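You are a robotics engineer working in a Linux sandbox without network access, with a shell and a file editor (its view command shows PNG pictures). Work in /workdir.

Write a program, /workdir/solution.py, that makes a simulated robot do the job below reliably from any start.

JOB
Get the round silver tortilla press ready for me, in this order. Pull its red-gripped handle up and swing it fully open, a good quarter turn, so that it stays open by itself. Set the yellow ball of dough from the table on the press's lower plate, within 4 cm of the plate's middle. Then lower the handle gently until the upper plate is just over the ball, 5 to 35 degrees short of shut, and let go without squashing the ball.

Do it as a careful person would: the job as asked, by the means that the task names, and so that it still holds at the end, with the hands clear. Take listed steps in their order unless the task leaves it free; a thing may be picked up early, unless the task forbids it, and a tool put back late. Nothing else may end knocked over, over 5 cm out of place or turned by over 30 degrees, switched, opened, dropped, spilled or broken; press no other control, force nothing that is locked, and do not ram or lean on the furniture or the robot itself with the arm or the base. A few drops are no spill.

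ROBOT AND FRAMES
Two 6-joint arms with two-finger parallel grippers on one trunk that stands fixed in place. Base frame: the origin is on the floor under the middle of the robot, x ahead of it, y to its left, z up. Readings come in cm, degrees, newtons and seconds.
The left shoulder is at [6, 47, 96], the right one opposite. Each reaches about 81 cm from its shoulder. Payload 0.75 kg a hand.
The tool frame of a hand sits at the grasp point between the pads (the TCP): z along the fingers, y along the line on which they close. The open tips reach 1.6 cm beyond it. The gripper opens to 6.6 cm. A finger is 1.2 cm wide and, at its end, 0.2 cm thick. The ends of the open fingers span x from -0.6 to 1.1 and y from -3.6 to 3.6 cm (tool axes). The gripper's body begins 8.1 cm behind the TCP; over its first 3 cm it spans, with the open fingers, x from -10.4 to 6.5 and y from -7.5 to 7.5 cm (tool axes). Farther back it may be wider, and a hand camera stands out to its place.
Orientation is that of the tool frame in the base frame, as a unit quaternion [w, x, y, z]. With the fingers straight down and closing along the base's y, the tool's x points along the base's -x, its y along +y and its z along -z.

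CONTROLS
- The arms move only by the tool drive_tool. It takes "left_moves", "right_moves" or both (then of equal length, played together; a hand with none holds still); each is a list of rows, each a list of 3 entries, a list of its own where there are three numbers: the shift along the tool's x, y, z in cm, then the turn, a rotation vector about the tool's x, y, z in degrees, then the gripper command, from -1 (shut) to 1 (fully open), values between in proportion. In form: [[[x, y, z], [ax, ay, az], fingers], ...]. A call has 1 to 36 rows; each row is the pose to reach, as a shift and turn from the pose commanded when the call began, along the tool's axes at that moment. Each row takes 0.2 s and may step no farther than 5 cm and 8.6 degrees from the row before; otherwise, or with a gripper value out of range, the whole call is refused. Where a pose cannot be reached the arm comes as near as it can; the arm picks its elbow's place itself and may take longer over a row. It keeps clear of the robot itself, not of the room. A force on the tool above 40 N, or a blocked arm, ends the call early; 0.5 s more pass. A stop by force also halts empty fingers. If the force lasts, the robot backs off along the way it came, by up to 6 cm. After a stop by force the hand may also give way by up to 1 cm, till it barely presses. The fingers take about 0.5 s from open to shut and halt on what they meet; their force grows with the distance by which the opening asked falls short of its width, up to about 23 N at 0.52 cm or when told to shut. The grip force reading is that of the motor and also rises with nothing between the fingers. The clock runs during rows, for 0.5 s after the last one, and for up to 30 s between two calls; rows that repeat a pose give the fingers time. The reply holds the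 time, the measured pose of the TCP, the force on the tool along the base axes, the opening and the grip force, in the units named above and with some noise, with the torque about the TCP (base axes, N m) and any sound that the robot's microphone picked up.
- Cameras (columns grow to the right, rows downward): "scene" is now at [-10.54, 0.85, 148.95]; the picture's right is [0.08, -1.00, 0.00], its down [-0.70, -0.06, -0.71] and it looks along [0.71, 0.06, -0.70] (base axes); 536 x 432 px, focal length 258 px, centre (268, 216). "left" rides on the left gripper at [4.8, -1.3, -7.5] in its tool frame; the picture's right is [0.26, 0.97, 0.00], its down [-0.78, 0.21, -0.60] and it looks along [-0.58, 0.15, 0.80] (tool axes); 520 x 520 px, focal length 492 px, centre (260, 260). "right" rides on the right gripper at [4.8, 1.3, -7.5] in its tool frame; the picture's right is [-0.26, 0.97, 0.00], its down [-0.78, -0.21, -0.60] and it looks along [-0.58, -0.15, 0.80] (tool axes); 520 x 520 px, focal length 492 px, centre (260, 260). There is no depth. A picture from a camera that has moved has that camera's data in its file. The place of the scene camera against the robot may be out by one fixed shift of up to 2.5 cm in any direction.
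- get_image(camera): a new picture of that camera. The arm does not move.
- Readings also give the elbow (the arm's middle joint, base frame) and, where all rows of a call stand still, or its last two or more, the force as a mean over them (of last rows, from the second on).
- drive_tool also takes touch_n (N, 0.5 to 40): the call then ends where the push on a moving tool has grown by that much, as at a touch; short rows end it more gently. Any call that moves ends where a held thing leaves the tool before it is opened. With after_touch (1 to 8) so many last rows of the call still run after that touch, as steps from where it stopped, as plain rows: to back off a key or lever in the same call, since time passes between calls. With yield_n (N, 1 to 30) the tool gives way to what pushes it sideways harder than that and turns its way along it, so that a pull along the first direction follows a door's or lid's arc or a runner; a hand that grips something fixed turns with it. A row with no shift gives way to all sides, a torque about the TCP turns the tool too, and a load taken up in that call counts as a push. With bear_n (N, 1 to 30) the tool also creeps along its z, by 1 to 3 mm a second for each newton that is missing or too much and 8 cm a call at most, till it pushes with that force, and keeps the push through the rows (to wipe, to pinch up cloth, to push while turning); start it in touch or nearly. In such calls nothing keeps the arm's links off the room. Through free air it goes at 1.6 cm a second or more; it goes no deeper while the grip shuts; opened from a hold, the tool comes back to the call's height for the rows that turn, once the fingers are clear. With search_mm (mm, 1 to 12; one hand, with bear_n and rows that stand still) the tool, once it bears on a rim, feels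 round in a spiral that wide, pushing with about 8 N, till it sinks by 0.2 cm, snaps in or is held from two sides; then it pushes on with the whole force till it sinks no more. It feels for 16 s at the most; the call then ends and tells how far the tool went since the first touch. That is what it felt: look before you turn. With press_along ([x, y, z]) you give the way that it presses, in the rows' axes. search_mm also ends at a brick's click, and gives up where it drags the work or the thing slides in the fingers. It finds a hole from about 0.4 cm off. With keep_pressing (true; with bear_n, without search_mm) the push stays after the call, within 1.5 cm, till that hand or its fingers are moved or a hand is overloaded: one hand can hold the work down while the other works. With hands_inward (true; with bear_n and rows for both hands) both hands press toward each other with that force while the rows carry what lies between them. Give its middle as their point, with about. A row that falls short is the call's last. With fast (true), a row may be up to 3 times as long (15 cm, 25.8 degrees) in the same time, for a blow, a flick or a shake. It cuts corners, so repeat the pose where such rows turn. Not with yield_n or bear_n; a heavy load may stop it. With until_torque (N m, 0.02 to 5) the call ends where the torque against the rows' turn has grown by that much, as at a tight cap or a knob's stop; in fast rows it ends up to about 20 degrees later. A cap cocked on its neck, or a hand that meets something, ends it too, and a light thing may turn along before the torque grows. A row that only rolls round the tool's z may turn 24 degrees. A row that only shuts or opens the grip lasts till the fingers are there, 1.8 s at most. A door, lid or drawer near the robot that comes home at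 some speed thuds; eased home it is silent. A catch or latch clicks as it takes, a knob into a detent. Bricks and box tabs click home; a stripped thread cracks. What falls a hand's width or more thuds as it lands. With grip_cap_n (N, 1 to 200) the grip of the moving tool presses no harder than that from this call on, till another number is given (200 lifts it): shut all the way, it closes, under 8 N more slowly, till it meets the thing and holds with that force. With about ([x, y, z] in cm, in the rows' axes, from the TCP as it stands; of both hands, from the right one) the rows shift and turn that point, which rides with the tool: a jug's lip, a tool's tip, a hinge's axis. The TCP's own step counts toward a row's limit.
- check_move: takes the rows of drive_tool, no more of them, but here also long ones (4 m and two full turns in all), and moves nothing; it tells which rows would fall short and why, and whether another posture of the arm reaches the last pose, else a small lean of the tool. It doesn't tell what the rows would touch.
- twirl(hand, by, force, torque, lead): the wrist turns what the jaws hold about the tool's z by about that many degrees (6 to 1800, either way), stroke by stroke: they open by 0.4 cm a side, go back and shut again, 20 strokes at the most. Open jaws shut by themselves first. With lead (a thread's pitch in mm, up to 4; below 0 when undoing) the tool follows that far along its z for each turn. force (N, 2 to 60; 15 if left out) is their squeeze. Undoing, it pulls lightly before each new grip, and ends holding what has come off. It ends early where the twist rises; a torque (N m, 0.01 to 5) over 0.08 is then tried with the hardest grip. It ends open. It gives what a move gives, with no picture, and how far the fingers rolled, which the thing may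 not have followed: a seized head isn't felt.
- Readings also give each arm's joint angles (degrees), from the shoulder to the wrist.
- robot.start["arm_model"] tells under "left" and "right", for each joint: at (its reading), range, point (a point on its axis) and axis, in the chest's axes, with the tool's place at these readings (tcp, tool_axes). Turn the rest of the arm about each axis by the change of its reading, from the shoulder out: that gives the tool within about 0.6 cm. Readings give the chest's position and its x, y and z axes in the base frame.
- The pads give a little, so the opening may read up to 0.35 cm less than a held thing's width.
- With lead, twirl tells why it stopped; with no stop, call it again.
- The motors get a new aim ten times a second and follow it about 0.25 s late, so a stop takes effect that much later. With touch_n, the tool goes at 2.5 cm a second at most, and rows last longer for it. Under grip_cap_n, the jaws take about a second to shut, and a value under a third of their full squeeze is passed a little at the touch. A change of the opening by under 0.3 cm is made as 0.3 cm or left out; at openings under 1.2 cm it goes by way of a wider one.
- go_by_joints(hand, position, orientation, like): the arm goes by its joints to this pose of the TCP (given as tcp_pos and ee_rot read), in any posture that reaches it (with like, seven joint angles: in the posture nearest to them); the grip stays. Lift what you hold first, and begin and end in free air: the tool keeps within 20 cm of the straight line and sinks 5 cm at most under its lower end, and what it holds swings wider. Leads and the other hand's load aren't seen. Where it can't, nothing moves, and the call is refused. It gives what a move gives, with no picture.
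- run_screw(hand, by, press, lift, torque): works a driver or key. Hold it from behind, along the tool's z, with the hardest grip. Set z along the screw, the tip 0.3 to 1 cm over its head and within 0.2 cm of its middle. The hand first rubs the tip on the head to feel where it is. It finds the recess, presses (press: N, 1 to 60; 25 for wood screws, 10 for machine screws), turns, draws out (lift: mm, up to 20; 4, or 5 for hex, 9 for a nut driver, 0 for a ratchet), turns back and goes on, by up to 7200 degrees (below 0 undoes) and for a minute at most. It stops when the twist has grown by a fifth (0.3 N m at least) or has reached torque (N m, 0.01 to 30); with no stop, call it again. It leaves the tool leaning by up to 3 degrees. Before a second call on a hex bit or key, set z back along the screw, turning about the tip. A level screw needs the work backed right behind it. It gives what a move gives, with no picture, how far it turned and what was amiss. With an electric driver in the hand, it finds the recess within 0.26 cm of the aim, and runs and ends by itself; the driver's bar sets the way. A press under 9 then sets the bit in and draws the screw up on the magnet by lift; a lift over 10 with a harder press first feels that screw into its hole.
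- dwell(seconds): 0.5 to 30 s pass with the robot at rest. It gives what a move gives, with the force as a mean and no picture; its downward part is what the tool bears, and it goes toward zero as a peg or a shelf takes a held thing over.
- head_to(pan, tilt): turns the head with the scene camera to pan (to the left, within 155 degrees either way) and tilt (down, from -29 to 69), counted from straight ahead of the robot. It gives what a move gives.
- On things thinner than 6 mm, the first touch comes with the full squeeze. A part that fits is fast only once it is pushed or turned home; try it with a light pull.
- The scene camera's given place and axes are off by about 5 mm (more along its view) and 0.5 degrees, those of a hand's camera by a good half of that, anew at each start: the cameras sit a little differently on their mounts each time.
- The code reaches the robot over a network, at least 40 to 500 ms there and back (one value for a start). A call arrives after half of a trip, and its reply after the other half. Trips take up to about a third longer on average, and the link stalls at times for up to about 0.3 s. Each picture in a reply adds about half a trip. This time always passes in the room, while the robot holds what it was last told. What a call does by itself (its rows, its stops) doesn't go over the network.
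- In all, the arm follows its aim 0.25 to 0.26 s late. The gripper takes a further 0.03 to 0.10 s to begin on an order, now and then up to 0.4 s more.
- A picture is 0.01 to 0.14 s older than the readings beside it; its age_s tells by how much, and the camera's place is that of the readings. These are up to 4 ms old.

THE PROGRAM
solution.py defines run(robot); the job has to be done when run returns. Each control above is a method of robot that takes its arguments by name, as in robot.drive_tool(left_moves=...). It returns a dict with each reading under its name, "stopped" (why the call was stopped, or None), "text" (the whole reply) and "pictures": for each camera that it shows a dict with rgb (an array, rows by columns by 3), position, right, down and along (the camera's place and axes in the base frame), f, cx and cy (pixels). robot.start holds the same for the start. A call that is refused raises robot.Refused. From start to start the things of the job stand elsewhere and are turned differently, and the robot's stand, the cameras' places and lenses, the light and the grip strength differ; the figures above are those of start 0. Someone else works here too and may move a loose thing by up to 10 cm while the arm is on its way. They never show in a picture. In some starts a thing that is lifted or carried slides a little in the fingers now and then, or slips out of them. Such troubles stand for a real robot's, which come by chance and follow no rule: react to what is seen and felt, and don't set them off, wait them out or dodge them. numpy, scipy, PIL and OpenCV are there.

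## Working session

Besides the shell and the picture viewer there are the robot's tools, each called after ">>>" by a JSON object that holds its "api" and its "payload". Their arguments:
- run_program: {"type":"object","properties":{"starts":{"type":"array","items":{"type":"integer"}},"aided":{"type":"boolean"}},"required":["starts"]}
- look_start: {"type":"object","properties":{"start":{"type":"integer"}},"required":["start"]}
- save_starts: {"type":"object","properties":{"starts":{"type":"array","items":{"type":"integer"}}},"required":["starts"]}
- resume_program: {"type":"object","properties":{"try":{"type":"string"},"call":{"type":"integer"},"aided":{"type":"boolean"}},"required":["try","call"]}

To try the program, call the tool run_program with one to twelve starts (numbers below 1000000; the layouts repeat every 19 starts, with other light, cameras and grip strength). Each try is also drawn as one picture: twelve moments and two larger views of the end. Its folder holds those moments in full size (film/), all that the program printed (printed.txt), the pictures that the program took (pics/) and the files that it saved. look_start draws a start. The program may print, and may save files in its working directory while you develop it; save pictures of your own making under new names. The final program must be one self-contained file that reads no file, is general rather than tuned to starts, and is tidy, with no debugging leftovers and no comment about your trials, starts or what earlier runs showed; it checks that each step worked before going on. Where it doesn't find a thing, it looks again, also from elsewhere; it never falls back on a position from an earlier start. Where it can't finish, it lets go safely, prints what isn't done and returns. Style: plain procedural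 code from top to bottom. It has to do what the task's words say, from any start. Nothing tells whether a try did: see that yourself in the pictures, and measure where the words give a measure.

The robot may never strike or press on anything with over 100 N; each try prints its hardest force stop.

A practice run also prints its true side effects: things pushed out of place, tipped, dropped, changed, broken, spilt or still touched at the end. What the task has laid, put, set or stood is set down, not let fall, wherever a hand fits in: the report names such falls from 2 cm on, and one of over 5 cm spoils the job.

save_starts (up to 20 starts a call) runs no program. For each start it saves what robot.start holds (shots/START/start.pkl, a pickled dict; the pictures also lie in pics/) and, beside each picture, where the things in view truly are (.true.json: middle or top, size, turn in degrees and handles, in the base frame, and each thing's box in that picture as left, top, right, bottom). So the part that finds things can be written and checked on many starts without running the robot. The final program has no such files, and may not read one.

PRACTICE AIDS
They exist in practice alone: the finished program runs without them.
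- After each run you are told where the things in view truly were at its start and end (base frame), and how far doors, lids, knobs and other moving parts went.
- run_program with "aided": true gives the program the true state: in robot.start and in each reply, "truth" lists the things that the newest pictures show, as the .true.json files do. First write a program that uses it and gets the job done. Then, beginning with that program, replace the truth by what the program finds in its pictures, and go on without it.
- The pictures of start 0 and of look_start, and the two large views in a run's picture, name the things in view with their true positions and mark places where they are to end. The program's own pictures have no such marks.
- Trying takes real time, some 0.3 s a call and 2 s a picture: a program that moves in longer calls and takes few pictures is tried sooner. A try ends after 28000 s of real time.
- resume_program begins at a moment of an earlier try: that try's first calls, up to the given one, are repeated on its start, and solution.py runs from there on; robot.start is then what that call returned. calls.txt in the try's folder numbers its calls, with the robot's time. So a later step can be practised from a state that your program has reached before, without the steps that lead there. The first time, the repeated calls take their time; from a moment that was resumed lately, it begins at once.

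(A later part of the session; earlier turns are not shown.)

View /workdir/runs/026_start2002/film.png

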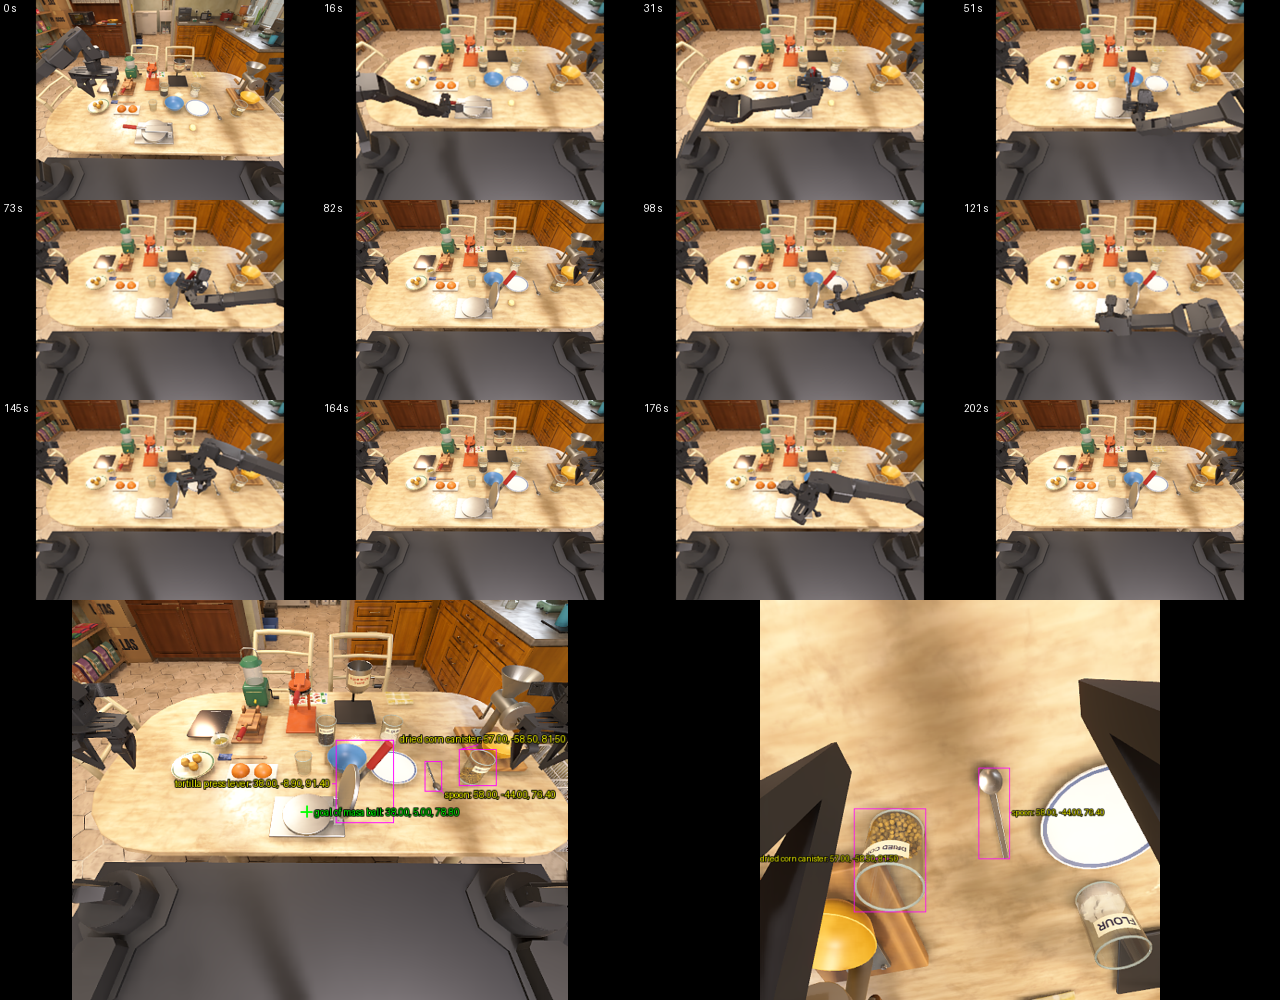

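View /workdir/runs/026_start2003/film.png

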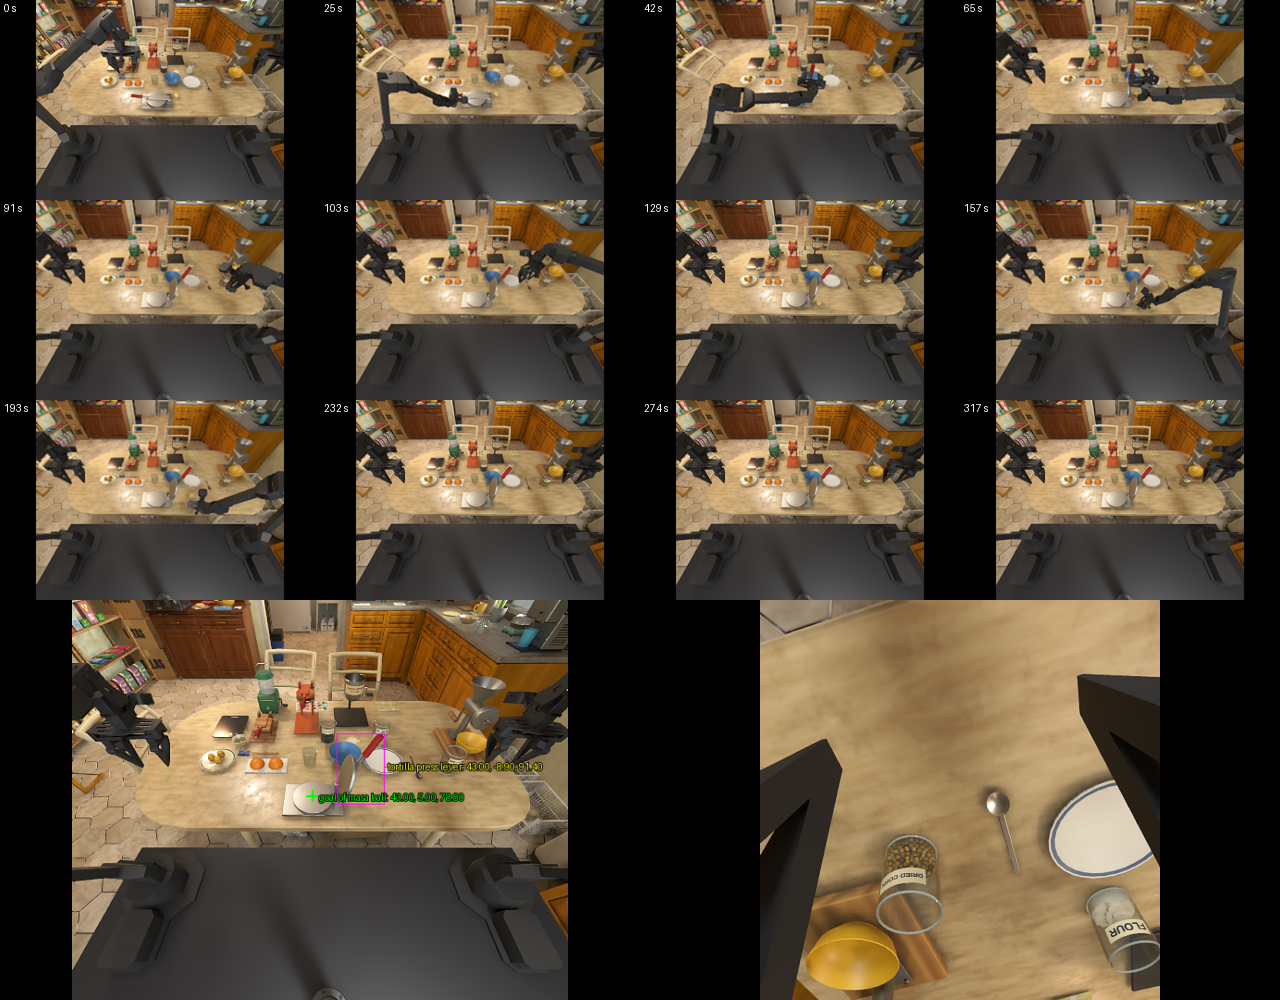

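```bash
cd /workdir && sed -n 260,760p solution.py
```

```text
    small = cv2.resize(np.asarray(pic["rgb"]), None, fx=1 / factor, fy=1 / factor, interpolation=cv2.INTER_AREA)
    return dict(pic, rgb=small, **{key: pic[key] / factor for key in ("f", "cx", "cy")})


def log_colours(pic, blur):
    smooth = cv2.GaussianBlur(np.asarray(pic["rgb"], np.float32), (0, 0), blur)
    return np.moveaxis(np.log(smooth + 10.0), -1, 0)


def redness(pic, blur):
    red, green, blue = log_colours(pic, blur)
    return red - green - 1.5 * abs(green - blue)


def yellowness(pic, blur):
    red, green, blue = log_colours(pic, blur)
    return green - blue - 1.5 * abs(red - green)


def edge_normals(pixels):
    """Unit normals of a line of pixels, to the right as the line runs."""
    way = np.gradient(pixels, axis=-2)
    return way[..., ::-1] * [1, -1] / norm(way)[..., None]


def refine(score, start, spreads, axes=np.eye(3)):
    """Climb a score by ever finer random tries. score takes the tries and their spread."""
    rng, best = np.random.default_rng(0), np.asarray(start, float)
    for spread in spreads:
        tries = best + np.vstack([np.zeros(len(best)), spread * rng.normal(size=(150, len(best))) @ axes])
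        scores = score(tries, spread)
        best = tries[np.argmax(scores)]
    return best, scores.max()


def press_edges():
    """Short strokes (from, to) along the edges of the base, the plate and the lever."""
    def strokes(corners, counts):
        pairs = zip(corners, np.roll(corners, -1, axis=0), counts)
        line = np.vstack([np.linspace(a, b, n, endpoint=False) for a, b, n in pairs])
        return np.stack([line, np.roll(line, -1, axis=0)], axis=1)

    (x0, y0, _), (x1, y1, z) = BASE
    base = strokes(np.array([[x0, y0, z], [x1, y0, z], [x1, y1, z], [x0, y1, z]]), [14, 20, 14, 20])
    plate = strokes(ring(PLATE_RADIUS, PLATE_Z, 40), [1] * 40)
    lid = strokes(ring(PLATE_RADIUS, LID_Z, 40), [1] * 40)
    rod = np.linspace([0, 6.0, 5.6], [0, 11.5, 6.55], 6)
    rod = np.vstack([np.stack([rod[:-1], rod[1:]], axis=1) + [x, 0, 0] for x in (-0.7, 0.7)])
    return np.vstack([base, plate]), np.vstack([lid, rod])


def press_clues(pic, blur):
    """Pictures of what tells the press: slopes of light and colour, redness, and glare that hides edges."""
    r, g, b = log_colours(pic, blur)
    red = np.clip(redness(pic, 0.7) / 0.6, 0, 1)
    glare = np.clip((np.min(log_colours(pic, 1.0), axis=0) - 5.48) / 0.07, 0, 1)
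    return [np.gradient(0.6 * g), np.gradient(1.5 * (r - b))], red, glare


def press_match(pic, clues, guesses):
    """How well each guess (x, y, yaw, lever angle) agrees with the edges and the red in a picture."""
    def pixels(points):
        origin = np.c_[guesses[:, :2], np.full(len(guesses), TABLE_Z)]
        return project(pic, origin[:, None] + points @ inverse(turn("z", guesses[:, 2])))

    def lever(points):
        return PIVOT + (points.reshape(-1, 3) - PIVOT) @ inverse(turn("x", guesses[:, 3]))

    slopes, red, glare = clues
    fixed, moving = press_edges()
    ends = np.concatenate([pixels(fixed.reshape(-1, 3)), pixels(lever(moving))], axis=1)
    middle, way = (ends[:, ::2] + ends[:, 1::2]) / 2, ends[:, 1::2] - ends[:, ::2]
    way /= norm(way)[..., None] + 1e-9
    strength = 0.0
    for by_row, by_column in slopes:
        dv, du = sample(by_row, middle), sample(by_column, middle)
        across, along = du * way[..., 1] - dv * way[..., 0], du * way[..., 0] + dv * way[..., 1]
        strength = strength + across ** 2 - along ** 2
    strength = np.sqrt(np.maximum(strength, 0))
    edges = np.maximum(strength / (strength + 0.03), 0.25 * sample(glare, middle)).mean(axis=1)

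    spots = [(x, y, 0) for x in (0, -2.8, 2.8) for y in np.linspace(-3.9, 3.9, 7)] + [(0, -5.3, 0), (0, 5.3, 0)]
    seen = sample(red, pixels(lever(GRIP + rotate(turn("x", GRIP_SLOPE), spots))))
    return edges + 0.3 * (seen[:, :7].mean(axis=1) - seen[:, 7:21].mean(axis=1) - 0.5 * seen[:, 21:].mean(axis=1))


def find_press(pic, known=None):
    """The press and its lever's angle in a picture of the scene camera, or None.

    A known press is taken to stand where it stood, unless the picture clearly shows otherwise.
    """
    coarse, fine = press_clues(pic, 1.5), press_clues(pic, 0.9)
    count, _, stats, centres = cv2.connectedComponentsWithStats((fine[1] > 0.55).astype(np.uint8))
    yaws = np.arange(-180, 180, 4.0) if known is None else known.yaw + np.arange(-20, 21, 2.0)
    angles = np.arange(0, FULLY_OPEN + 1, 7.5 if known is None else 2.5)
    yaw, angle = (grid.ravel() for grid in np.meshgrid(yaws, angles))
    grip = rotate(turn("z", yaw), swung(GRIP, angle))
    guesses = [np.empty((0, 4))]
    if known is not None:
        guesses.append(np.c_[np.tile(known.origin[:2], (len(yaw), 1)), yaw, angle])
    for i in range(1, count):
        origin = on_level(pic, centres[i] + 0.5, TABLE_Z + grip[:, 2]) - grip
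        area = stats[i, cv2.CC_STAT_AREA] * (norm(origin + grip - pic["position"]) / pic["f"]) ** 2
        likely = (area > 7) & (area < 60) & (abs(origin[:, 0] - 42) < 22) & (abs(origin[:, 1]) < 25)
        if known is not None:
            likely &= norm(origin[:, :2] - known.origin[:2]) < 15
        guesses.append(np.c_[origin[:, :2], yaw, angle][likely])
    guesses = np.vstack(guesses)
    if not len(guesses):
        return None

    def match(tries, _, clues=fine):
        beyond = np.maximum(abs(tries[:, 3] - FULLY_OPEN / 2) - FULLY_OPEN / 2 - 2, 0)
        score = press_match(pic, clues, tries) - 0.01 * beyond
        if known is None:
            return score
        turned = np.maximum(abs(tries[:, 2] - known.yaw) - 0.5, 0)
        shifted = np.maximum(norm(tries[:, :2] - known.origin[:2]) - 0.5, 0)
        return score - np.minimum(0.02 * turned + 0.05 * shifted, 0.12) - 0.008 * turned

    ranked = guesses[np.argsort(-match(guesses, None, coarse))]
    fits = [refine(match, guess, np.geomspace(1.0, 0.08, 7), np.diag([0.7, 0.7, 2, 2.5])) for guess in ranked[:4]]
    (x, y, yaw, angle), score = max(fits, key=lambda fit: fit[1])
    if score < 0.5:
        return None
    if known is not None and abs(yaw - known.yaw) < 3:
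        yaw = known.yaw
    return SimpleNamespace(origin=np.array([x, y, TABLE_Z]), yaw=yaw, angle=angle if angle > 4 else 0.0)


def locate_press(pic, press):
    """The press where a hand camera sees it, given where it is expected; or None."""
    pic = shrunk(pic, 4)
    clues, steps = press_clues(pic, 1.0), np.arange(-5, 5.1, 0.4)
    guesses = [*press.origin[:2], press.yaw, press.angle] + np.array(
        list(itertools.product(steps, steps, (-4, 0, 4), [0])))
    scores = press_match(pic, clues, guesses)
    (x, y, _, _), score = refine(lambda tries, _: press_match(pic, clues, tries), guesses[np.argmax(scores)],
                                 np.geomspace(1.0, 0.1, 5), np.diag([0.3, 0.3, 1.5, 0]))
    if score < np.median(scores) + 0.12:
        return None
    return SimpleNamespace(origin=np.array([x, y, TABLE_Z]), yaw=press.yaw, angle=press.angle)


def ball_match(pic, places, hidden=None):
    """How much yellower than its surroundings a ball at each place looks."""
    middle = project(pic, places)
    size = BALL_RADIUS * pic["f"] / np.maximum((places - pic["position"]) @ pic["along"], 3.0)
    blur = float(np.clip(np.median(size) / 12, 0.7, 2.5))
    yellow, light = yellowness(pic, blur), log_colours(pic, blur)[1]
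    if hidden is not None:
        yellow[hidden] = np.nan

    def values(image, radius, count):
        return sample(image, middle[:, None] + size[:, None, None] * ring(radius, 0, count)[:, :2], np.nan)

    def quantile(rows, share):
        seen = np.isfinite(rows).sum(axis=1)
        value = np.sort(rows, axis=1)[np.arange(len(rows)), (share * np.maximum(seen - 1, 0)).astype(int)]
        return np.where(seen >= 0.4 * rows.shape[1], value, np.nan)

    inner = np.hstack([values(yellow, 0.25, 5), values(yellow, 0.62, 12)])
    outer = values(yellow, 1.4, 24)
    darker = quantile(values(light, 1.4, 12), 0.5) - quantile(values(light, 0.4, 7), 0.7)
    score = quantile(inner, 0.15) - quantile(outer, 0.85) - 0.5 * np.maximum(darker - 0.15, 0)
    return np.nan_to_num(score, nan=-1.0)


def rest_height(press, places):
    """Height of the ball's middle where it rests at these places: on table, base or lower plate."""
    local = to_press(press, places)
    on_base = np.all((local[..., :2] > BASE[0, :2]) & (local[..., :2] < BASE[1, :2]), axis=-1)
    floor = np.where(norm(local[..., :2]) < PLATE_RADIUS, PLATE_Z, np.where(on_base, BASE[1, 2], 0.0))
    return press.origin[2] + floor + BALL_HALF_HEIGHT


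def find_ball(pic, press, hidden=None):
    """The ball's middle in a picture, or None. It is sought on and round the press, and widely on the hinge's side."""
    x, y = np.meshgrid(np.arange(-17, 20, 0.4), np.arange(-52, 22, 0.4))
    places = press.origin + np.stack([x, y, np.zeros_like(x)], -1)[(x < 13) | (y < BASE[0, 1])]
    places[:, 2] = rest_height(press, places)
    score = ball_match(pic, places, hidden)
    best = np.argmax(score)
    if score[best] < 0.08:
        return None
    near = (norm(places[:, :2] - places[best, :2]) < 2) & (score > 0.6 * score[best])
    return np.r_[places[near, :2].mean(axis=0), places[best, 2]]


def finger_mask(pic, pos, rot, opening):
    """The pixels that the hand's own fingers cover, with a margin."""
    mask = np.zeros(pic["rgb"].shape[:2], np.uint8)
    for side in (-1, 1):
        corners = [(x, side * (opening / 2 + y), z)
                   for z, xs, ys in ((1.7, (-0.6, 0.7), (0, 0.25)), (-4.5, (-2.6, 2.8), (0, 2.6)))
                   for x in xs for y in ys]
        pixels = project(pic, pos + np.array(corners) @ rot.T)
        cv2.fillConvexPoly(mask, cv2.convexHull(np.round(pixels).astype(np.int32)), 1)
    return cv2.dilate(mask, np.ones((35, 35), np.uint8)) > 0


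def outline(mask, hidden, seed):
    """Free boundary pixels of the patch of a mask that most overlaps the convex polygon seed."""
    mask = cv2.morphologyEx(mask.astype(np.uint8), cv2.MORPH_OPEN, np.ones((5, 5), np.uint8))
    count, labels = cv2.connectedComponents(mask)
    wanted = cv2.fillConvexPoly(np.zeros_like(mask), cv2.convexHull(np.round(seed).astype(np.int32)), 1)
    overlap = np.bincount(labels[wanted > 0], minlength=count + 1)[1:]
    if overlap.max() < 150:
        return np.empty((0, 2))
    patch = (labels == 1 + np.argmax(overlap)).astype(np.uint8)
    contours, _ = cv2.findContours(patch, cv2.RETR_EXTERNAL, cv2.CHAIN_APPROX_NONE)
    points = max(contours, key=len)[:, 0]
    inside = np.all((points > 3) & (points < np.array(mask.shape[::-1]) - 4), axis=1)
    return points[inside & ~hidden[points[:, 1], points[:, 0]]][::2] + 0.5


def fit_outline(pic, points, shape, start, doubt):
    """Fit a convex shape, whose first parameters are its place, to boundary pixels.

    Gives the parameters and the share of the pixels that fit.
    """
    def misses(values):
        corners = project(pic, shape(values))
        corners = corners[cv2.convexHull(corners.astype(np.float32), returnPoints=False)[:, 0]]
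        sides = np.roll(corners, -1, axis=0) - corners
        normals = np.c_[sides[:, 1], -sides[:, 0]] / norm(sides)[:, None]
        return (points @ normals.T - (corners * normals).sum(axis=1)).max(axis=1) + 0.5

    values, blur = start, max(4.0, 0.13 * pic["f"] / norm(start[:3] - pic["position"]))
    for loss, scale in (("soft_l1", 1.5 * blur), ("cauchy", 0.5 * blur)):
        values = least_squares(lambda v: np.r_[misses(v), 4 * (v - start) / doubt], values,
                               loss=loss, f_scale=scale, x_scale=doubt, max_nfev=40).x
    return values, np.mean(abs(misses(values)) < blur)


def locate_grip(pic, hidden, middle, axes, doubt):
    """The grip's middle and axes from a hand camera, given where it is expected; or None."""
    octagon = ring(GRIP_RADIUS, 0, 8) @ turn("z", 22.5)
    corners = np.vstack([octagon[:, [0, 2, 1]] + [0, end * GRIP_LENGTH / 2, 0] for end in (-1, 1)])

    def leaning(values):
        return axes @ as_matrix([values[3], 0, values[4]])

    def shape(values):
        return values[:3] + corners @ leaning(values).T

    seed = project(pic, middle + np.vstack([corners + [x, 0, z] for x in (-doubt, doubt)
                                            for z in (-doubt, doubt)]) @ axes.T)
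    points = outline(redness(pic, 1.0) > 0.3, hidden, seed)
    if len(points) < 60:
        return None
    aside = (points.mean(axis=0) - project(pic, middle)) * ((middle - pic["position"]) @ pic["along"]) / pic["f"]
    for shift in (np.zeros(3), aside @ [pic["right"], pic["down"]], -2.5 * axes[:, 1], 2.5 * axes[:, 1]):
        values, share = fit_outline(pic, points, shape, np.r_[middle + shift, 0, 0], np.r_[[doubt] * 3, 4, 4])
        if share > 0.7 and norm(values[:3] - middle) < 4 * doubt + 1 and norm(values[3:]) < 25:
            return values[:3], leaning(values)
    return None


def locate_ball(pic, hidden, middle, doubt):
    """The ball's middle from a hand camera, given where it is expected; or None. It may lie on its side."""
    red, green, blue = log_colours(pic, 1.0)
    colours = np.where(hidden, np.nan, [0.5 * green, 2 * (green - blue), 3 * (red - green)])
    upright = np.vstack([ring(BALL_RADIUS, 0), *(ring(BALL_END_RADIUS, z * BALL_HALF_HEIGHT) for z in (-1, 1))])
    sight = middle - pic["position"]

    def outline_match(shape, places, spread):
        pixels = project(pic, places[0] + shape)
        hull = cv2.convexHull(pixels.astype(np.float32), returnPoints=False)[:, 0]
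        hull = np.r_[hull, hull[0]]
        way = np.r_[0, np.cumsum(norm(np.diff(pixels[hull], axis=0)))]
        rim = np.stack([np.interp(np.linspace(0, way[-1], 80), way, c) for c in shape[hull].T], -1)
        pixels = project(pic, places[:, None] + rim)
        gap = max(0.7 * spread * pic["f"] / norm(sight), 2.0) * edge_normals(pixels[0])
        step = np.stack([sample(c, pixels - gap, np.nan) - sample(c, pixels + gap, np.nan) for c in colours], -1)
        yellower = step[..., 1] - step[..., 2]
        match = norm(step) / (norm(step) + 0.12) + 0.5 * yellower / (abs(yellower) + 0.2)
        strayed = 0.05 * (norm(places - middle) / doubt) ** 2
        return np.nansum(match, axis=1) / np.maximum(np.isfinite(match).sum(axis=1), 40) - strayed

    def best_fit(shapes):
        fits = [refine(partial(outline_match, shape), start, np.geomspace(0.4, 0.02, 8), axes)
                for shape in shapes for start in starts]
        return max(fits, key=lambda fit: fit[1])

    steps = np.linspace(-doubt, doubt, 21)
    places = middle + np.array(list(itertools.product(steps, steps, (-1, 0, 1))))
    starts = middle, places[np.argmax(ball_match(pic, places, hidden))]
    axes = np.array([pic["right"], pic["down"], 0.7 * sight / BALL_RADIUS])
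    found, match = best_fit([upright])
    other, other_match = best_fit(upright @ turn("x", BALL_TIPPED) @ turn("z", np.arange(0, 360, 30)))
    if other_match > match + 0.06:
        found, match = other, other_match
    return found if match > 0.7 and abs(found[2] - middle[2]) < 4.5 else None


def camera_error(pic, pos, rot, hand, opening):
    """How far a hand camera is from its given place, in the tool frame, judged by its open fingers."""
    light = np.log(cv2.GaussianBlur(np.max(pic["rgb"], axis=2).astype(np.float32), (0, 0), 1.2) + 10)
    edges, sides = [], []
    for side in (-1, 1):
        corners = np.array([[1.57, 0.52, -1.0], [0.84, 0.02, 1.62], [-0.17, 0, 1.62], [-0.69, 0, -2.0]])
        corners[3, 0] -= 0.24 * side * SIDE[hand]
        corners[:, 1] = side * (corners[:, 1] + opening / 2)
        edges += list(np.linspace(corners[:-1], corners[1:], 12, axis=1)[:, 1:-1])
        sides += [-side] * 3

    def contrast(errors, spread):
        pixels = project(pic, pos + (np.array(edges) - errors[:, None, None]) @ rot.T)
        gap = max(30 * spread, 1.2) * np.array(sides)[:, None, None] * edge_normals(pixels)
        step = sample(light, pixels + gap, np.nan) - sample(light, pixels - gap, np.nan)
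        return np.nan_to_num(step).clip(-1, 1).mean(axis=(1, 2))

    error, match = refine(contrast, np.zeros(3), np.geomspace(0.3, 0.01, 9))
    return error if match > 0.25 and norm(error) < 1.3 else np.zeros(3)


# ---------------------------------------------------------------- planning

def line(start, end, step, degrees=6.0):
    """Poses on the straight way from one pose to another, without the first."""
    twist = as_vector(start[1].T @ end[1])
    count = int(max(norm(end[0] - start[0]) / step, norm(twist) / degrees)) + 1
    shares = np.linspace(0, 1, count + 1)[1:]
    return start[0] + np.outer(shares, end[0] - start[0]), start[1] @ as_matrix(np.outer(shares, twist))


def spaced(pos, rot, step, degrees=6.0):
    """Poses picked from a fine path so that no step is much longer than given."""
    turned = norm(as_vector(inverse(rot[:-1]) @ rot[1:]))
    way = np.r_[0, np.cumsum(np.maximum(norm(np.diff(pos, axis=0)) / step, turned / degrees))]
    shares = np.linspace(0, 1, int(way[-1]) + 4)[1:]
    shares = shares - 0.04 * np.sin(2 * np.pi * shares)
    picks = np.minimum(np.searchsorted(way, shares * way[-1]), len(way) - 1)
    return pos[picks], rot[picks]


def plan_travel(hand, start, goal, press):
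    """Poses from one pose to another, joint by joint, round whatever is in the way; or None."""
    rng = np.random.default_rng(0)
    first, last = posture(hand, *start)[0], posture(hand, *goal)[0]
    vias = [(first + last) / 2]
    for spread in (0.3, 0.6, 1.0):
        vias += list(vias[0] + spread * rng.normal(size=(50, 6)) * [25, 25, 25, 25, 25, 15])
    vias = np.clip(vias, [-30, -60, 30, -170, 14, -170], [90, 66, 160, 170, 122, 170])

    def paths(vias, count):
        s = np.linspace(0, 1, count)[:, None]
        bulge = vias[:, None] - (first + last) / 2
        return forward(hand, first + s * (last - first) + 4 * s * (1 - s) * bulge)

    pos, rot = paths(vias, 25)
    free = clearance(hand, pos, rot, press, press.angle, "travel")
    wanted = np.minimum.reduce([np.full(free.shape, 6.0), free[:, :1] + 0.3 * norm(pos - pos[:, :1]),
                                free[:, -1:] + 0.3 * norm(pos - pos[:, -1:])])
    lack = (wanted - free).max(axis=1)
    outside = np.maximum(np.max(-pos[..., 1] * SIDE[hand], axis=1) - 25, 0)
    best = np.argmin(30 * (lack + outside) + norm(np.diff(pos, axis=1)).sum(axis=1))
    if lack[best] > 3:
        return None
    pos, rot = paths(vias[best:best + 1], 600)
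    return spaced(pos[0], rot[0], 2.8)


def on_grip(press, hold, angles):
    """Tool poses that hold the grip at these angles of the lever.

    A hold is (swing round the grip, lean along it, roll, place along it, drift). The drift is swing
    that is added on the way up, with the grip turning between the fingers; it lengthens the reach.
    """
    swing, lean, roll, along, drift = np.moveaxis(np.asarray(hold, float)[..., None], -2, 0)
    angles = np.atleast_1d(angles)
    axes = grip_axes(press, angles)
    swing = swing + drift * np.clip((angles - 20) / (UPRIGHT - 20), 0, 1)
    rot = axes @ turn("y", -swing) @ turn("x", -lean) @ DOWN @ turn("z", roll + 90)
    middle = from_press(press, swung(GRIP, angles))
    return middle + along[..., None] * axes[..., 1] - rotate(rot, GRIP_HELD), rot


def lever_angle(press, hold, pos):
    """The lever's angle when a hand that holds it is at this place."""
    angles = np.arange(-10, 120, 0.25)
    return angles[np.argmin(norm(on_grip(press, hold, angles)[0] - pos))]


def plan_stroke(hand, press, end, marks):
    """The merit of the hold that takes the lever to this angle with most to spare, and that hold or None.

    marks are (hold, bonus) pairs that favour or shun the holds like them. All holds are from the side,
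    with one finger under the grip.
    """
    lowering = end < press.angle
    holds = np.array(list(itertools.product(np.arange(30, 91, 7.5), np.arange(-25, 16, 5), (0, 180),
                                            (-2.7, -1.3, 0, 1.5), (0, 20, 40, 55, 70, 85))))
    if lowering:
        holds = holds[(holds[:, 0] >= 45) & (holds[:, 3] <= 0)]
    stroke = np.linspace(press.angle, end, 12)
    angles = np.r_[stroke[0], stroke[0], stroke, stroke[-1]]
    backs = np.vstack([GRIP_LOOKS, np.zeros((len(stroke), 3)), [0, 0, RETREAT]])
    pos, rot = on_grip(press, holds, angles)
    pos = pos - rotate(rot, backs)
    spare = ease(hand, pos, rot)
    fit = spare > 0
    if fit.any():
        free = [clearance(hand, pos[fit, i], rot[fit, i], press, angle, "handle") for i, angle in enumerate(angles)]
        spare[fit] = np.minimum(spare[fit], np.min(free, axis=0) - 1.4)
    liking = ((0.012 if lowering else 0.003) * holds[:, 0] - 0.01 * abs(holds[:, 1])
              - 0.07 * abs(holds[:, 3]) - 0.01 * holds[:, 4] * np.maximum(45 / holds[:, 0], 1) ** 2)
    for hold, bonus in marks:
        liking += bonus * (norm((holds - hold) / [16, 11, 90, 3, 60]) < 1)
    merit = np.where(spare > 0, np.minimum(spare, 2.0) + liking, -np.inf)
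    return merit.max(), tuple(holds[np.argmax(merit)]) if np.any(spare > 0) else None


def plan_carry(press, ball, grasp, place):
    """A way for the held ball, level, to over a place: round the open lever, low, and inside the table's edge.

    Gives its merit and the tool's places and axes, or None. The way has five corners (x, y, z, turn).
    """
    begin, end = (np.r_[to_press(press, spot + [0, 0, HOVER]), 0] for spot in (ball, place))
    blend = np.maximum(1 - abs(np.linspace(0, 4, 33)[:, None] - np.arange(5)), 0)
    corners = np.linspace(begin, end, 5)
    if begin[1] < PIVOT[1] < end[1]:
        squared = -10 - np.degrees(np.arctan2(grasp[1, 2], grasp[0, 2]))
        corners[1:4, :3] = [(begin[0] - 4, min(begin[1], -27), begin[2]), (-12, -23, end[2]), (-12, -4, end[2])]
        corners[2:, 3] = squared

    def ways(tries):
        way = blend @ tries.reshape(-1, 5, 4)
        rot = turn("z", way[..., 3]) @ grasp
        return way, from_press(press, way[..., :3]) - rotate(rot, BALL_HELD), rot

    def merit(tries, _):
        way, pos, rot = ways(tries)
        tight = np.maximum(1.6 - clearance("right", pos, rot, press, press.angle, "carry"), 0)
        strained = np.maximum(1.3 - ease("right", pos, rot), 0)
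        drop = way[..., 2] + press.origin[2] - rest_height(press, from_press(press, way[..., :3]))
        risk = (0.015 + 0.0015 * drop ** 2 + 0.03 * np.maximum(drop - HIGHEST_CARRY, 0) ** 2
                + 0.03 * np.maximum(-way[..., 0] - 11.5, 0) ** 2)
        on_the_way = (risk[:, 1:] * norm(np.diff(way, axis=1) * [1, 1, 1, 0.2])).sum(axis=1)
        return -1.5 * (tight ** 2).max(axis=1) - 0.2 * (tight ** 2).sum(axis=1) - strained - on_the_way

    freedom = np.diag(np.r_[0, 0, 0, 0, 3, 3, 0.3, 10, 1, 3, 1, 10, 1, 2, 1, 10, 0, 0, 0, 10])
    best, score = refine(merit, corners.ravel(), np.geomspace(1.0, 0.1, 12), freedom)
    _, (pos,), (rot,) = ways(best)
    spare = min(ease("right", pos, rot), clearance("right", pos, rot, press, press.angle, "carry").min() - 0.3)
    return (score, pos, rot) if spare > 0 else None


def plan_pick(press, ball, place):
    """The merit of the best grasp of the ball by which it can be set at a place, and the tool's axes or None."""
    tilt, heading, roll = np.array(list(itertools.product((12, 23, 31, 38, 46), range(0, 360, 15), (0, 180)))).T
    rot = turn("z", heading) @ turn("y", -tilt) @ DOWN @ turn("z", roll)
    backs = np.vstack([BALL_LOOKS, BALL_HELD])
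    rots = np.broadcast_to(rot[:, None], (len(rot), len(backs), 3, 3))
    pos = ball - rotate(rots, backs)
    spare = np.minimum(ease("right", pos, rots), clearance("right", pos, rots, press, press.angle, "ball").min(axis=1))
    liking = np.minimum(spare - 2.0, 0) + 0.3 * np.cos(np.radians(heading)) - 0.005 * abs(tilt - 26)
    best = (-np.inf, None)
    for kind in itertools.product(set(tilt), set(roll)):
        i = np.argmax(np.where((tilt == kind[0]) & (roll == kind[1]), liking, -np.inf))
        carry = plan_carry(press, ball, rot[i], place) if spare[i] > 0 and liking[i] > best[0] else None
        if carry and liking[i] + carry[0] > best[0]:
            best = (liking[i] + carry[0], rot[i])
    return best


def plan_look(press, spot):
    """A pose of the right hand from which its camera has a free view of the table round a spot."""
    tilt, heading = np.array(list(itertools.product(range(-20, 41, 10), range(-60, 91, 15)))).T
    rot = turn("z", heading) @ turn("y", -tilt) @ DOWN
    pos = spot - rotate(rot, TABLE_LOOK)
    sight = np.linspace(pos, spot, 10)[:-2]
    blocked = np.minimum(press_distance(to_press(press, sight), press.angle), box_distance(sight, *TRUNK))
    spare = np.min([ease("right", pos[:, None], rot[:, None]), blocked.min(axis=0) - 1,
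                    clearance("right", pos, rot, press, press.angle, "travel") - 3], axis=0)
    best = np.argmax(np.minimum(spare, 3) - 0.02 * abs(tilt) - 0.01 * abs(heading))
    return pos[best], rot[best]


# ---------------------------------------------------------------- moving

def tool_pose(rig, hand):
    w, x, y, z = rig.reading[hand + "_ee_rot"]
    return np.array(rig.reading[hand + "_tcp_pos"], float), Rotation.from_quat([x, y, z, w]).as_matrix()


def opening(rig, hand):
    return rig.reading[hand + "_gripper_width"]


def drive(rig, hand, pos, rot, jaws=None, **options):
    """Play one row for each pose. Tells whether the arm got through all of them."""
    jaws = np.broadcast_to(rig.jaws[hand] if jaws is None else jaws, len(pos))
    for first in range(0, len(pos), 22):
        part = slice(first, first + 22)
        here, axes = rig.aim[hand]
        rows = [[shift.tolist(), twist.tolist(), float(jaw)] for shift, twist, jaw
                in zip((pos[part] - here) @ axes, as_vector(axes.T @ rot[part]), jaws[part])]
        try:
            rig.reading = rig.robot.drive_tool(**{hand + "_moves": rows}, **options)
```

```bash
cd /workdir && sed -n 760,1228p solution.py
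```

```text
            rig.reading = rig.robot.drive_tool(**{hand + "_moves": rows}, **options)
        except rig.robot.Refused:
            return False
        rig.jaws[hand] = rows[-1][2]
        if rig.reading["stopped"] or "out of reach" in rig.reading["text"]:
            rig.aim[hand] = tool_pose(rig, hand)
            return False
        rig.aim[hand] = pos[part][-1], rot[part][-1]
    return True


def set_jaws(rig, hand, jaws, **options):
    """Move the fingers through these commands, one a row, while the hand stands still."""
    pos, rot = rig.aim[hand]
    return drive(rig, hand, np.tile(pos, (len(jaws), 1)), np.tile(rot, (len(jaws), 1, 1)), jaws, **options)


def lead(rig, hand):
    """By how much the command is ahead of the soft arm: a shift and a turn."""
    (pos, rot), (aim_pos, aim_rot) = tool_pose(rig, hand), rig.aim[hand]
    shift, twist = aim_pos - pos, as_vector(aim_rot @ rot.T)
    return shift / max(norm(shift) / 3.0, 1.0), as_matrix(twist / max(norm(twist) / 4.0, 1.0))


def glide(rig, hand, pos, rot, step=1.0):
    """Go straight to a pose, keeping the command's lead so that the hand itself gets there."""
    shift, twist = lead(rig, hand)
    return drive(rig, hand, *line(rig.aim[hand], (pos + shift, twist @ rot), step))


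def settle(rig, hand, pos, rot, within=0.25, step=1.0):
    """Go straight to a pose and make up for what the arm falls short. Tells whether it is there."""
    for _ in range(4):
        if norm(pos - tool_pose(rig, hand)[0]) < within or not glide(rig, hand, pos, rot, step):
            break
    return norm(pos - tool_pose(rig, hand)[0]) < within + 0.6


def back_off(rig, hand, distance=RETREAT):
    pos, rot = tool_pose(rig, hand)
    return glide(rig, hand, pos - distance * rot[:, 2], rot)


def follow(rig, hand, pos, rot):
    """Play a path, and take it up again where joint friction has set off a stop. Tells whether it got through."""
    holding = opening(rig, hand)
    for _ in range(3):
        if drive(rig, hand, pos, rot):
            return True
        here, axes = tool_pose(rig, hand)
        done = np.argmin(norm(pos - here) + norm(as_vector(axes.T @ rot)) / 10)
        if opening(rig, hand) < holding - 0.7 or norm(pos[done] - here) > 3:
            break
        join = line((here, axes), (pos[done], rot[done]), 0.7, 3.0)
        pos, rot = np.concatenate([join[0], pos[done + 1:]]), np.concatenate([join[1], rot[done + 1:]])
    return False


def travel(rig, hand, pos, rot, press):
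    """Go to a pose through free air. Tells whether the hand is there."""
    for _ in range(3):
        way = plan_travel(hand, rig.aim[hand], (pos + SAG, rot), press)
        if way is None:
            break
        if drive(rig, hand, *way):
            return True
        here, axes = tool_pose(rig, hand)
        glide(rig, hand, here + [0, 0, 3], axes)
    return False


def park(rig, hand):
    """Bring a hand to rest at the robot's side, out of the scene camera's view of the table."""
    rest = np.array([29.0, 45.0 * SIDE[hand], 110.0])
    if norm(tool_pose(rig, hand)[0] - rest) < 8:
        return
    unseen = SimpleNamespace(origin=np.array([45.0, 0.0, TABLE_Z]), yaw=0.0, angle=0.0)
    for _ in range(2):
        if travel(rig, hand, rest, DOWN, press_for(rig, hand) if rig.press else unseen):
            return
        back_off(rig, hand)
    raise NotDone(f"the {hand} arm can't get clear")


# ---------------------------------------------------------------- looking

def as_arrays(pic):
    return dict(pic, **{key: np.array(pic[key], float) for key in ("position", "right", "down", "along")})


def picture(rig, camera):
    return as_arrays(rig.robot.get_image(camera=camera)["pictures"][camera])


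def hand_picture(rig, hand):
    """A picture from a hand's camera, with the camera's place put right, and the mask of the fingers."""
    pic, (pos, rot) = picture(rig, hand), tool_pose(rig, hand)
    pic["position"] += rot @ rig.camera_error[hand]
    return pic, finger_mask(pic, pos, rot, opening(rig, hand))


def moved(press, shift):
    return SimpleNamespace(origin=press.origin + shift, yaw=press.yaw, angle=press.angle)


def press_for(rig, hand):
    """The press where this arm's readings place it, which is some cm from where the scene camera does."""
    return moved(rig.press, rig.shift[hand])


def survey(rig):
    """Get both arms out of the way and find the press, turning the head as needed. Gives the picture."""
    for hand in SIDE:
        park(rig, hand)
    for view in HEAD_VIEWS:
        if view != rig.view:
            rig.reading, rig.view = rig.robot.head_to(pan=view[0], tilt=view[1]), view
        pic = picture(rig, "scene")
        press = find_press(pic, rig.press)
        if press is not None:
            if rig.press is None or norm(press.origin - rig.press.origin) > 2.5:
                rig.shift, rig.sighted = {hand: np.zeros(3) for hand in SIDE}, set()
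            rig.press = press
            return pic
    raise NotDone("the press can't be found")


def search_ball(rig):
    """Look over the table with the right hand's camera, first where the ball last was.

    Gives the ball's place in the press's frame.
    """
    press = press_for(rig, "right")
    for spot in SEARCH_SPOTS[np.argsort(norm(SEARCH_SPOTS - rig.last_ball))]:
        if not travel(rig, "right", *plan_look(press, from_press(press, spot)), press):
            continue
        pic, hidden = hand_picture(rig, "right")
        seen = (norm(spot) < 20 and locate_press(pic, press)) or press
        ball = find_ball(pic, seen, hidden)
        if ball is not None and locate_ball(pic, hidden, ball, 1.0) is not None:
            return to_press(seen, ball)
    raise NotDone("the ball can't be found")


def grip_middle(press):
    return from_press(press, swung(GRIP, press.angle))


def see_grip(rig, hand, press, doubt):
    """The grip's middle as a hand's camera sees it, or None."""
    found = locate_grip(*hand_picture(rig, hand), grip_middle(press), grip_axes(press, press.angle), doubt)
    return found and found[0]


def see_ball(rig, expected, doubt):
    return locate_ball(*hand_picture(rig, "right"), expected, doubt)


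# ---------------------------------------------------------------- the handle

def choose_hold(rig, end, marks):
    """The best (hand, hold) for taking the lever to an angle, or None.

    A shut lever is rather lifted by the left arm: the right one would have to begin at full stretch,
    where the friction of its joints reads as a large force.
    """
    plans = []
    for hand in SIDE:
        known = [(hold, bonus) for arm, hold, bonus in marks if arm == hand]
        merit, hold = plan_stroke(hand, press_for(rig, hand), end, known)
        if hold is not None:
            plans.append((merit + (hand == "left" and rig.press.angle < 45), hand, hold))
    return max(plans)[1:] if plans else None


def sight_grip(rig, end):
    """Bring a hand before the grip and find the grip with its camera, till plan and view agree.

    Gives the (hand, hold) that is set for a stroke to this angle, or None if the hand doesn't see the grip.
    """
    marks = list(rig.failed)
    for tries in range(5):
        choice = choose_hold(rig, end, marks)
        hand, hold = choice or choose_hold(rig, rig.press.angle, marks) or (None, None)
        if hand is None:
            break
        park(rig, "left" if hand == "right" else "right")
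        press = press_for(rig, hand)
        (pos,), (rot,) = on_grip(press, hold, press.angle)
        there = travel(rig, hand, pos - rot @ GRIP_LOOKS[0], rot, press)
        middle = see_grip(rig, hand, press, 3.0) if there else None
        if middle is None:
            rig.failed.append((hand, hold, -1.5))
            return None
        rig.sighted.add(hand)
        for arm in {hand} | (set(SIDE) - rig.sighted):
            rig.shift[arm] = middle - grip_middle(rig.press)
        if choice and (norm(middle - grip_middle(press)) < 1.2 or tries > 2):
            return choice
        marks = rig.failed + [(hand, hold, 0.5)]
    raise NotDone("neither hand can move the handle that far")


def holds_grip(rig, hand):
    return 1.5 < opening(rig, hand) < 3.2


def let_go(rig, hand):
    """Take the strain off the arm, open the fingers and draw them back."""
    pos, rot = tool_pose(rig, hand)
    drive(rig, hand, *line(rig.aim[hand], (pos + SAG, rot), 0.5))
    widths = np.linspace(opening(rig, hand), JAW_SPAN, 5)[1:].clip(0, JAW_SPAN)
    set_jaws(rig, hand, np.r_[2 * widths / JAW_SPAN - 1, 1, 1])
    back_off(rig, hand)


def take_grip(rig, hand, hold):
    """Shut a hand round the grip that it has sighted.

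    Gives the press as the hand finds it from close by, or None with the hand open and drawn back.
    """
    press = press_for(rig, hand)
    (pos,), (rot,) = on_grip(press, hold, press.angle)
    there = settle(rig, hand, pos - rot @ GRIP_LOOKS[1], rot, 0.5)
    middle = see_grip(rig, hand, press, 1.0) if there else None
    if middle is not None:
        rig.shift[hand] = middle - grip_middle(rig.press)
        press = press_for(rig, hand)
        (pos,), (rot,) = on_grip(press, hold, press.angle)
        if settle(rig, hand, pos, rot, 0.3):
            set_jaws(rig, hand, [0.5, 0.1, -0.2, -1, -1, -1], grip_cap_n=GRIP_SQUEEZE)
            if holds_grip(rig, hand):
                return press
    rig.failed.append((hand, hold, -1.5))
    let_go(rig, hand)
    return None


def swing(rig, hand, press, hold, end, pace):
    """Move the held lever along its arc by so many degrees a row. Tells whether it got to the end."""
    angles = np.linspace(press.angle, end, int(abs(end - press.angle) / pace) + 2)
    pos, rot = on_grip(press, hold, angles)
    fade = np.clip(1 - abs(angles - press.angle) / 30, 0, 1)[:, None]
    pos = pos + SAG + fade * (rig.aim[hand][0] - pos[0] - SAG)
    rot = as_matrix(fade * as_vector(rig.aim[hand][1] @ rot[0].T)) @ rot
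    through = follow(rig, hand, pos[1:], rot[1:])
    press.angle = end if through else lever_angle(press, hold, tool_pose(rig, hand)[0])
    return through and holds_grip(rig, hand)


def rest_lever(rig, hand, press, hold):
    """Lower the held lever till the ball bears it, and draw the hand back. Tells whether that went well.

    For the last part the fingers open and the grip lies on the lower one, so that nothing can push
    it down. The hand camera shows when it parts from that finger.
    """
    if not swing(rig, hand, press, hold, 44.0, 2.0):
        return False
    pos, rot = tool_pose(rig, hand)
    angle = lever_angle(press, hold, pos)
    press = moved(press, pos - on_grip(press, hold, angle)[0][0])
    up = np.sign(rot[2, 1])
    offset = np.array([0, up * (JAW_SPAN / 2 - GRIP_RADIUS), 0])
    shares = np.r_[0, 0, 0, np.linspace(0, 1, 10)]
    widths = np.where(shares > 0, np.interp(shares, [0, 1], [opening(rig, hand), JAW_SPAN]), 0)
    pos, rot = on_grip(press, hold, angle - 6 * shares)
    drive(rig, hand, pos + SAG + rotate(rot, np.outer(shares, offset)), rot, 2 * widths / JAW_SPAN - 1)
    rig.jaws[hand], heights = 1.0, []
    for number, angle in enumerate(np.arange(angle - 6, 4, -3)):
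        press.angle = angle
        (pos,), (rot,) = on_grip(press, hold, angle)
        if number > 0:
            follow(rig, hand, *line(rig.aim[hand], (pos + SAG + rot @ offset, rot), 0.3))
        middle = see_grip(rig, hand, press, 1.0)
        if middle is None:
            if angle < ON_BALL - 2:
                break
            continue
        pos, rot = tool_pose(rig, hand)
        axis = grip_axes(press, angle)[:, 1]
        _, across, ahead = (middle + axis * ((pos - middle) @ axis) - pos) @ rot
        heights.append(up * across)
        if heights[-1] > min(heights[-4:]) + (0.7 if angle < ON_BALL + 8 else 1.8):
            break
        offset[2] += np.clip(0.4 * (ahead - GRIP_HELD[2]), -0.5, 0.5)
    back_off(rig, hand)
    rig.press.angle = ON_BALL
    return True


def move_lever(rig, end):
    """Make one stroke of the lever to an angle. Where that fails, let go of it where it rests."""
    choice = sight_grip(rig, end)
    press = choice and take_grip(rig, *choice)
    if not press:
        return
    (hand, hold), start = choice, press.angle
    if end == ON_BALL and rest_lever(rig, hand, press, hold):
        return
    if end == ON_BALL or not swing(rig, hand, press, hold, end, 2.0):
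        rig.failed.append((hand, hold, -1.5))
        if holds_grip(rig, hand) and press.angle < UPRIGHT - 5:
            swing(rig, hand, press, hold, min(start + 1, UPRIGHT), 2.0)
    rig.press.angle = press.angle
    let_go(rig, hand)


def open_press(rig):
    """Stand the lever up, then take it anew and swing it to its stop: no one hold reaches all the way."""
    rig.failed = []
    for tries in range(10):
        survey(rig)
        if rig.press.angle > FULLY_OPEN - (3 if tries < 4 else 6):
            return
        move_lever(rig, UPRIGHT if rig.press.angle < UPRIGHT - 15 else FULLY_OPEN)
    raise NotDone("the press doesn't stay fully open")


def lower_lever(rig):
    """Bring the lever back upright, then take it anew and rest it on the ball."""
    rig.failed = []
    for _ in range(8):
        move_lever(rig, UPRIGHT if rig.press.angle > UPRIGHT + 12 else ON_BALL)
        pic = survey(rig)
        if rig.press.angle < 5:
            raise NotDone("the press has shut too far")
        if rig.press.angle < 35:
            return
        ball = find_ball(pic, rig.press)
        astray = ball is not None and norm(to_press(rig.press, ball)[:2]) > 3.6
        if astray and norm(search_ball(rig)[:2]) > 3.6:
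            raise NotDone("the ball has left the plate's middle")
    raise NotDone("the handle isn't low enough")


# ---------------------------------------------------------------- the ball

def holds_ball(rig):
    return 2.7 < opening(rig, "right") < 5.4


def ball_in_hand(rig):
    """Where the held ball lies in the tool frame, or None if the fingers are empty."""
    if not holds_ball(rig):
        return None
    pos, rot = tool_pose(rig, "right")
    found = see_ball(rig, pos + rot @ BALL_HELD, 1.0)
    return BALL_HELD if found is None else (found - pos) @ rot


def take_ball(rig, press, ball, rot, doubt):
    """Close the right hand softly on the ball, if that is within the doubt of its place and stays there.

    Gives where it lies in the tool frame, or None with the hand open and drawn back.
    """
    if not travel(rig, "right", ball - rot @ BALL_LOOKS[0], rot, press):
        return None
    for doubt, offset in zip((doubt, 1.8, 1.4), [*BALL_LOOKS[1:], BALL_HELD]):
        expected, ball = ball, see_ball(rig, ball, doubt)
        if (ball is None or norm(ball[:2] - expected[:2]) > doubt
                or not settle(rig, "right", ball - rot @ offset, rot, 0.25)):
            back_off(rig, "right", 4)
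            return None
    set_jaws(rig, "right", [-1] * 10, grip_cap_n=BALL_SQUEEZE)
    held = ball_in_hand(rig)
    if held is None or norm(held - BALL_HELD) > 1.2:
        let_go(rig, "right")
        return None
    return held


def set_ball_down(rig, place, rot):
    """Lower the held ball till its middle is at this place, open the fingers and draw them back."""
    for height, within, step in ((HOVER, 0.4, 1.0), (0.45, 0.3, 0.3)):
        held = ball_in_hand(rig)
        if held is not None:
            settle(rig, "right", place + [0, 0, height] - rot @ held, rot, within, step)
    if not holds_ball(rig):
        back_off(rig, "right", 4)
    set_jaws(rig, "right", [0.6, 0.8, 1, 1, 1])
    back_off(rig, "right")


def carry_ball(rig, press, ball, place, rot, held, trust):
    """Carry the held ball from where it was expected and set it down at a place, or else on the way there.

    Where the hand has found the ball tells by how much the arm's readings are off, as far as the
    expected spot is to be trusted (0 to 1). That corrects the way and the place.
    """
    pos, axes = tool_pose(rig, "right")
    miss = pos + axes @ held - ball
    offset = np.r_[trust * miss[:2] / max(norm(miss[:2]) / 2.5, 1.0), miss[2]]
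    press, place = moved(press, offset), place + offset
    carry = plan_carry(press, ball + miss, rot, place)
    if carry is None:
        let_go(rig, "right")
        return
    _, way, axes = carry
    # The arm sags as it draws in, but hardly as it passes the lever, where the ball is highest.
    sag = np.interp(np.linspace(0, 1, len(way)), [0.25, 0.5, 1.0], [1.0, 0.0, 0.8])
    corners = [rig.aim["right"], *zip(way + np.outer(sag, SAG), axes)]
    parts = [line(a, b, 0.1, 0.3) for a, b in zip(corners, corners[1:])]
    rot = axes[-1]
    if not follow(rig, "right", *spaced(*map(np.concatenate, zip(*parts)), 1.8)):
        rig.reading = rig.robot.dwell(seconds=0.5)
        pos, rot = tool_pose(rig, "right")
        place = pos + rot @ held
        place[2] = rest_height(press, place)
    rig.last_ball = to_press(press, place)
    set_ball_down(rig, place, rot)


def load_press(rig):
    """Move the ball till it is seen on the plate. From beside the hinge it first goes to a clearing."""
    misses = 0
    for _ in range(14):
        ball = find_ball(survey(rig), rig.press)
        if rig.press.angle < UPRIGHT:
            raise NotDone("the press has fallen shut")
        searched = ball is None or misses % 3 == 2
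        ball = search_ball(rig) if searched else to_press(rig.press, ball)
        if norm(ball[:2]) < 2.8:
            return
        press, rig.last_ball = press_for(rig, "right"), ball
        ball, place, clearing = from_press(press, [ball, ON_PLATE, CLEARING])
        merit, rot = plan_pick(press, ball, place)
        if merit < -2.2 and norm(clearing - ball) > 5:
            other_merit, other = plan_pick(press, ball, clearing)
            if other_merit > merit + 1.8:
                place, rot = clearing, other
        if rot is None and searched:
            raise NotDone("the ball is out of reach")
        held = None if rot is None else take_ball(rig, press, ball, rot, 5.5 if misses or searched else 3.8)
        misses = misses + 1 if held is None else 0
        if held is not None:
            carry_ball(rig, press, ball, place, rot, held, trust=0.0 if searched else 0.85)
    raise NotDone("the ball isn't on the plate")


# ---------------------------------------------------------------- the job

def work_through(rig):
    """Do the steps in their order. Gives None, or the words for what is left undone."""
    steps = [("open the press", open_press), ("set the ball on the plate", load_press),
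             ("lower the handle", lower_lever)]
    for number, (_, step) in enumerate(steps):
        try:
            step(rig)
        except (NotDone, rig.robot.Refused) as problem:
            return f"{', '.join(name for name, _ in steps[number:])}. Reason: {problem}"
    return None


def run(robot):
    rig = SimpleNamespace(robot=robot, reading=robot.start, view=None, press=None, shift={}, sighted=set(),
                          last_ball=CLEARING, failed=[], aim={}, jaws={}, camera_error={})
    for hand in SIDE:
        rig.aim[hand], rig.jaws[hand] = tool_pose(rig, hand), 1.0
        rig.camera_error[hand] = camera_error(as_arrays(robot.start["pictures"][hand]), *tool_pose(rig, hand),
                                              hand, opening(rig, hand))
    for _ in range(2):
        undone = work_through(rig)
        if undone is None:
            print(f"Done: the ball is on the plate and the handle rests {rig.press.angle:.0f} degrees short of shut.")
            return
    for hand in SIDE:
        with suppress(NotDone):
            park(rig, hand)
    print(f"Not done: {undone}.")
```

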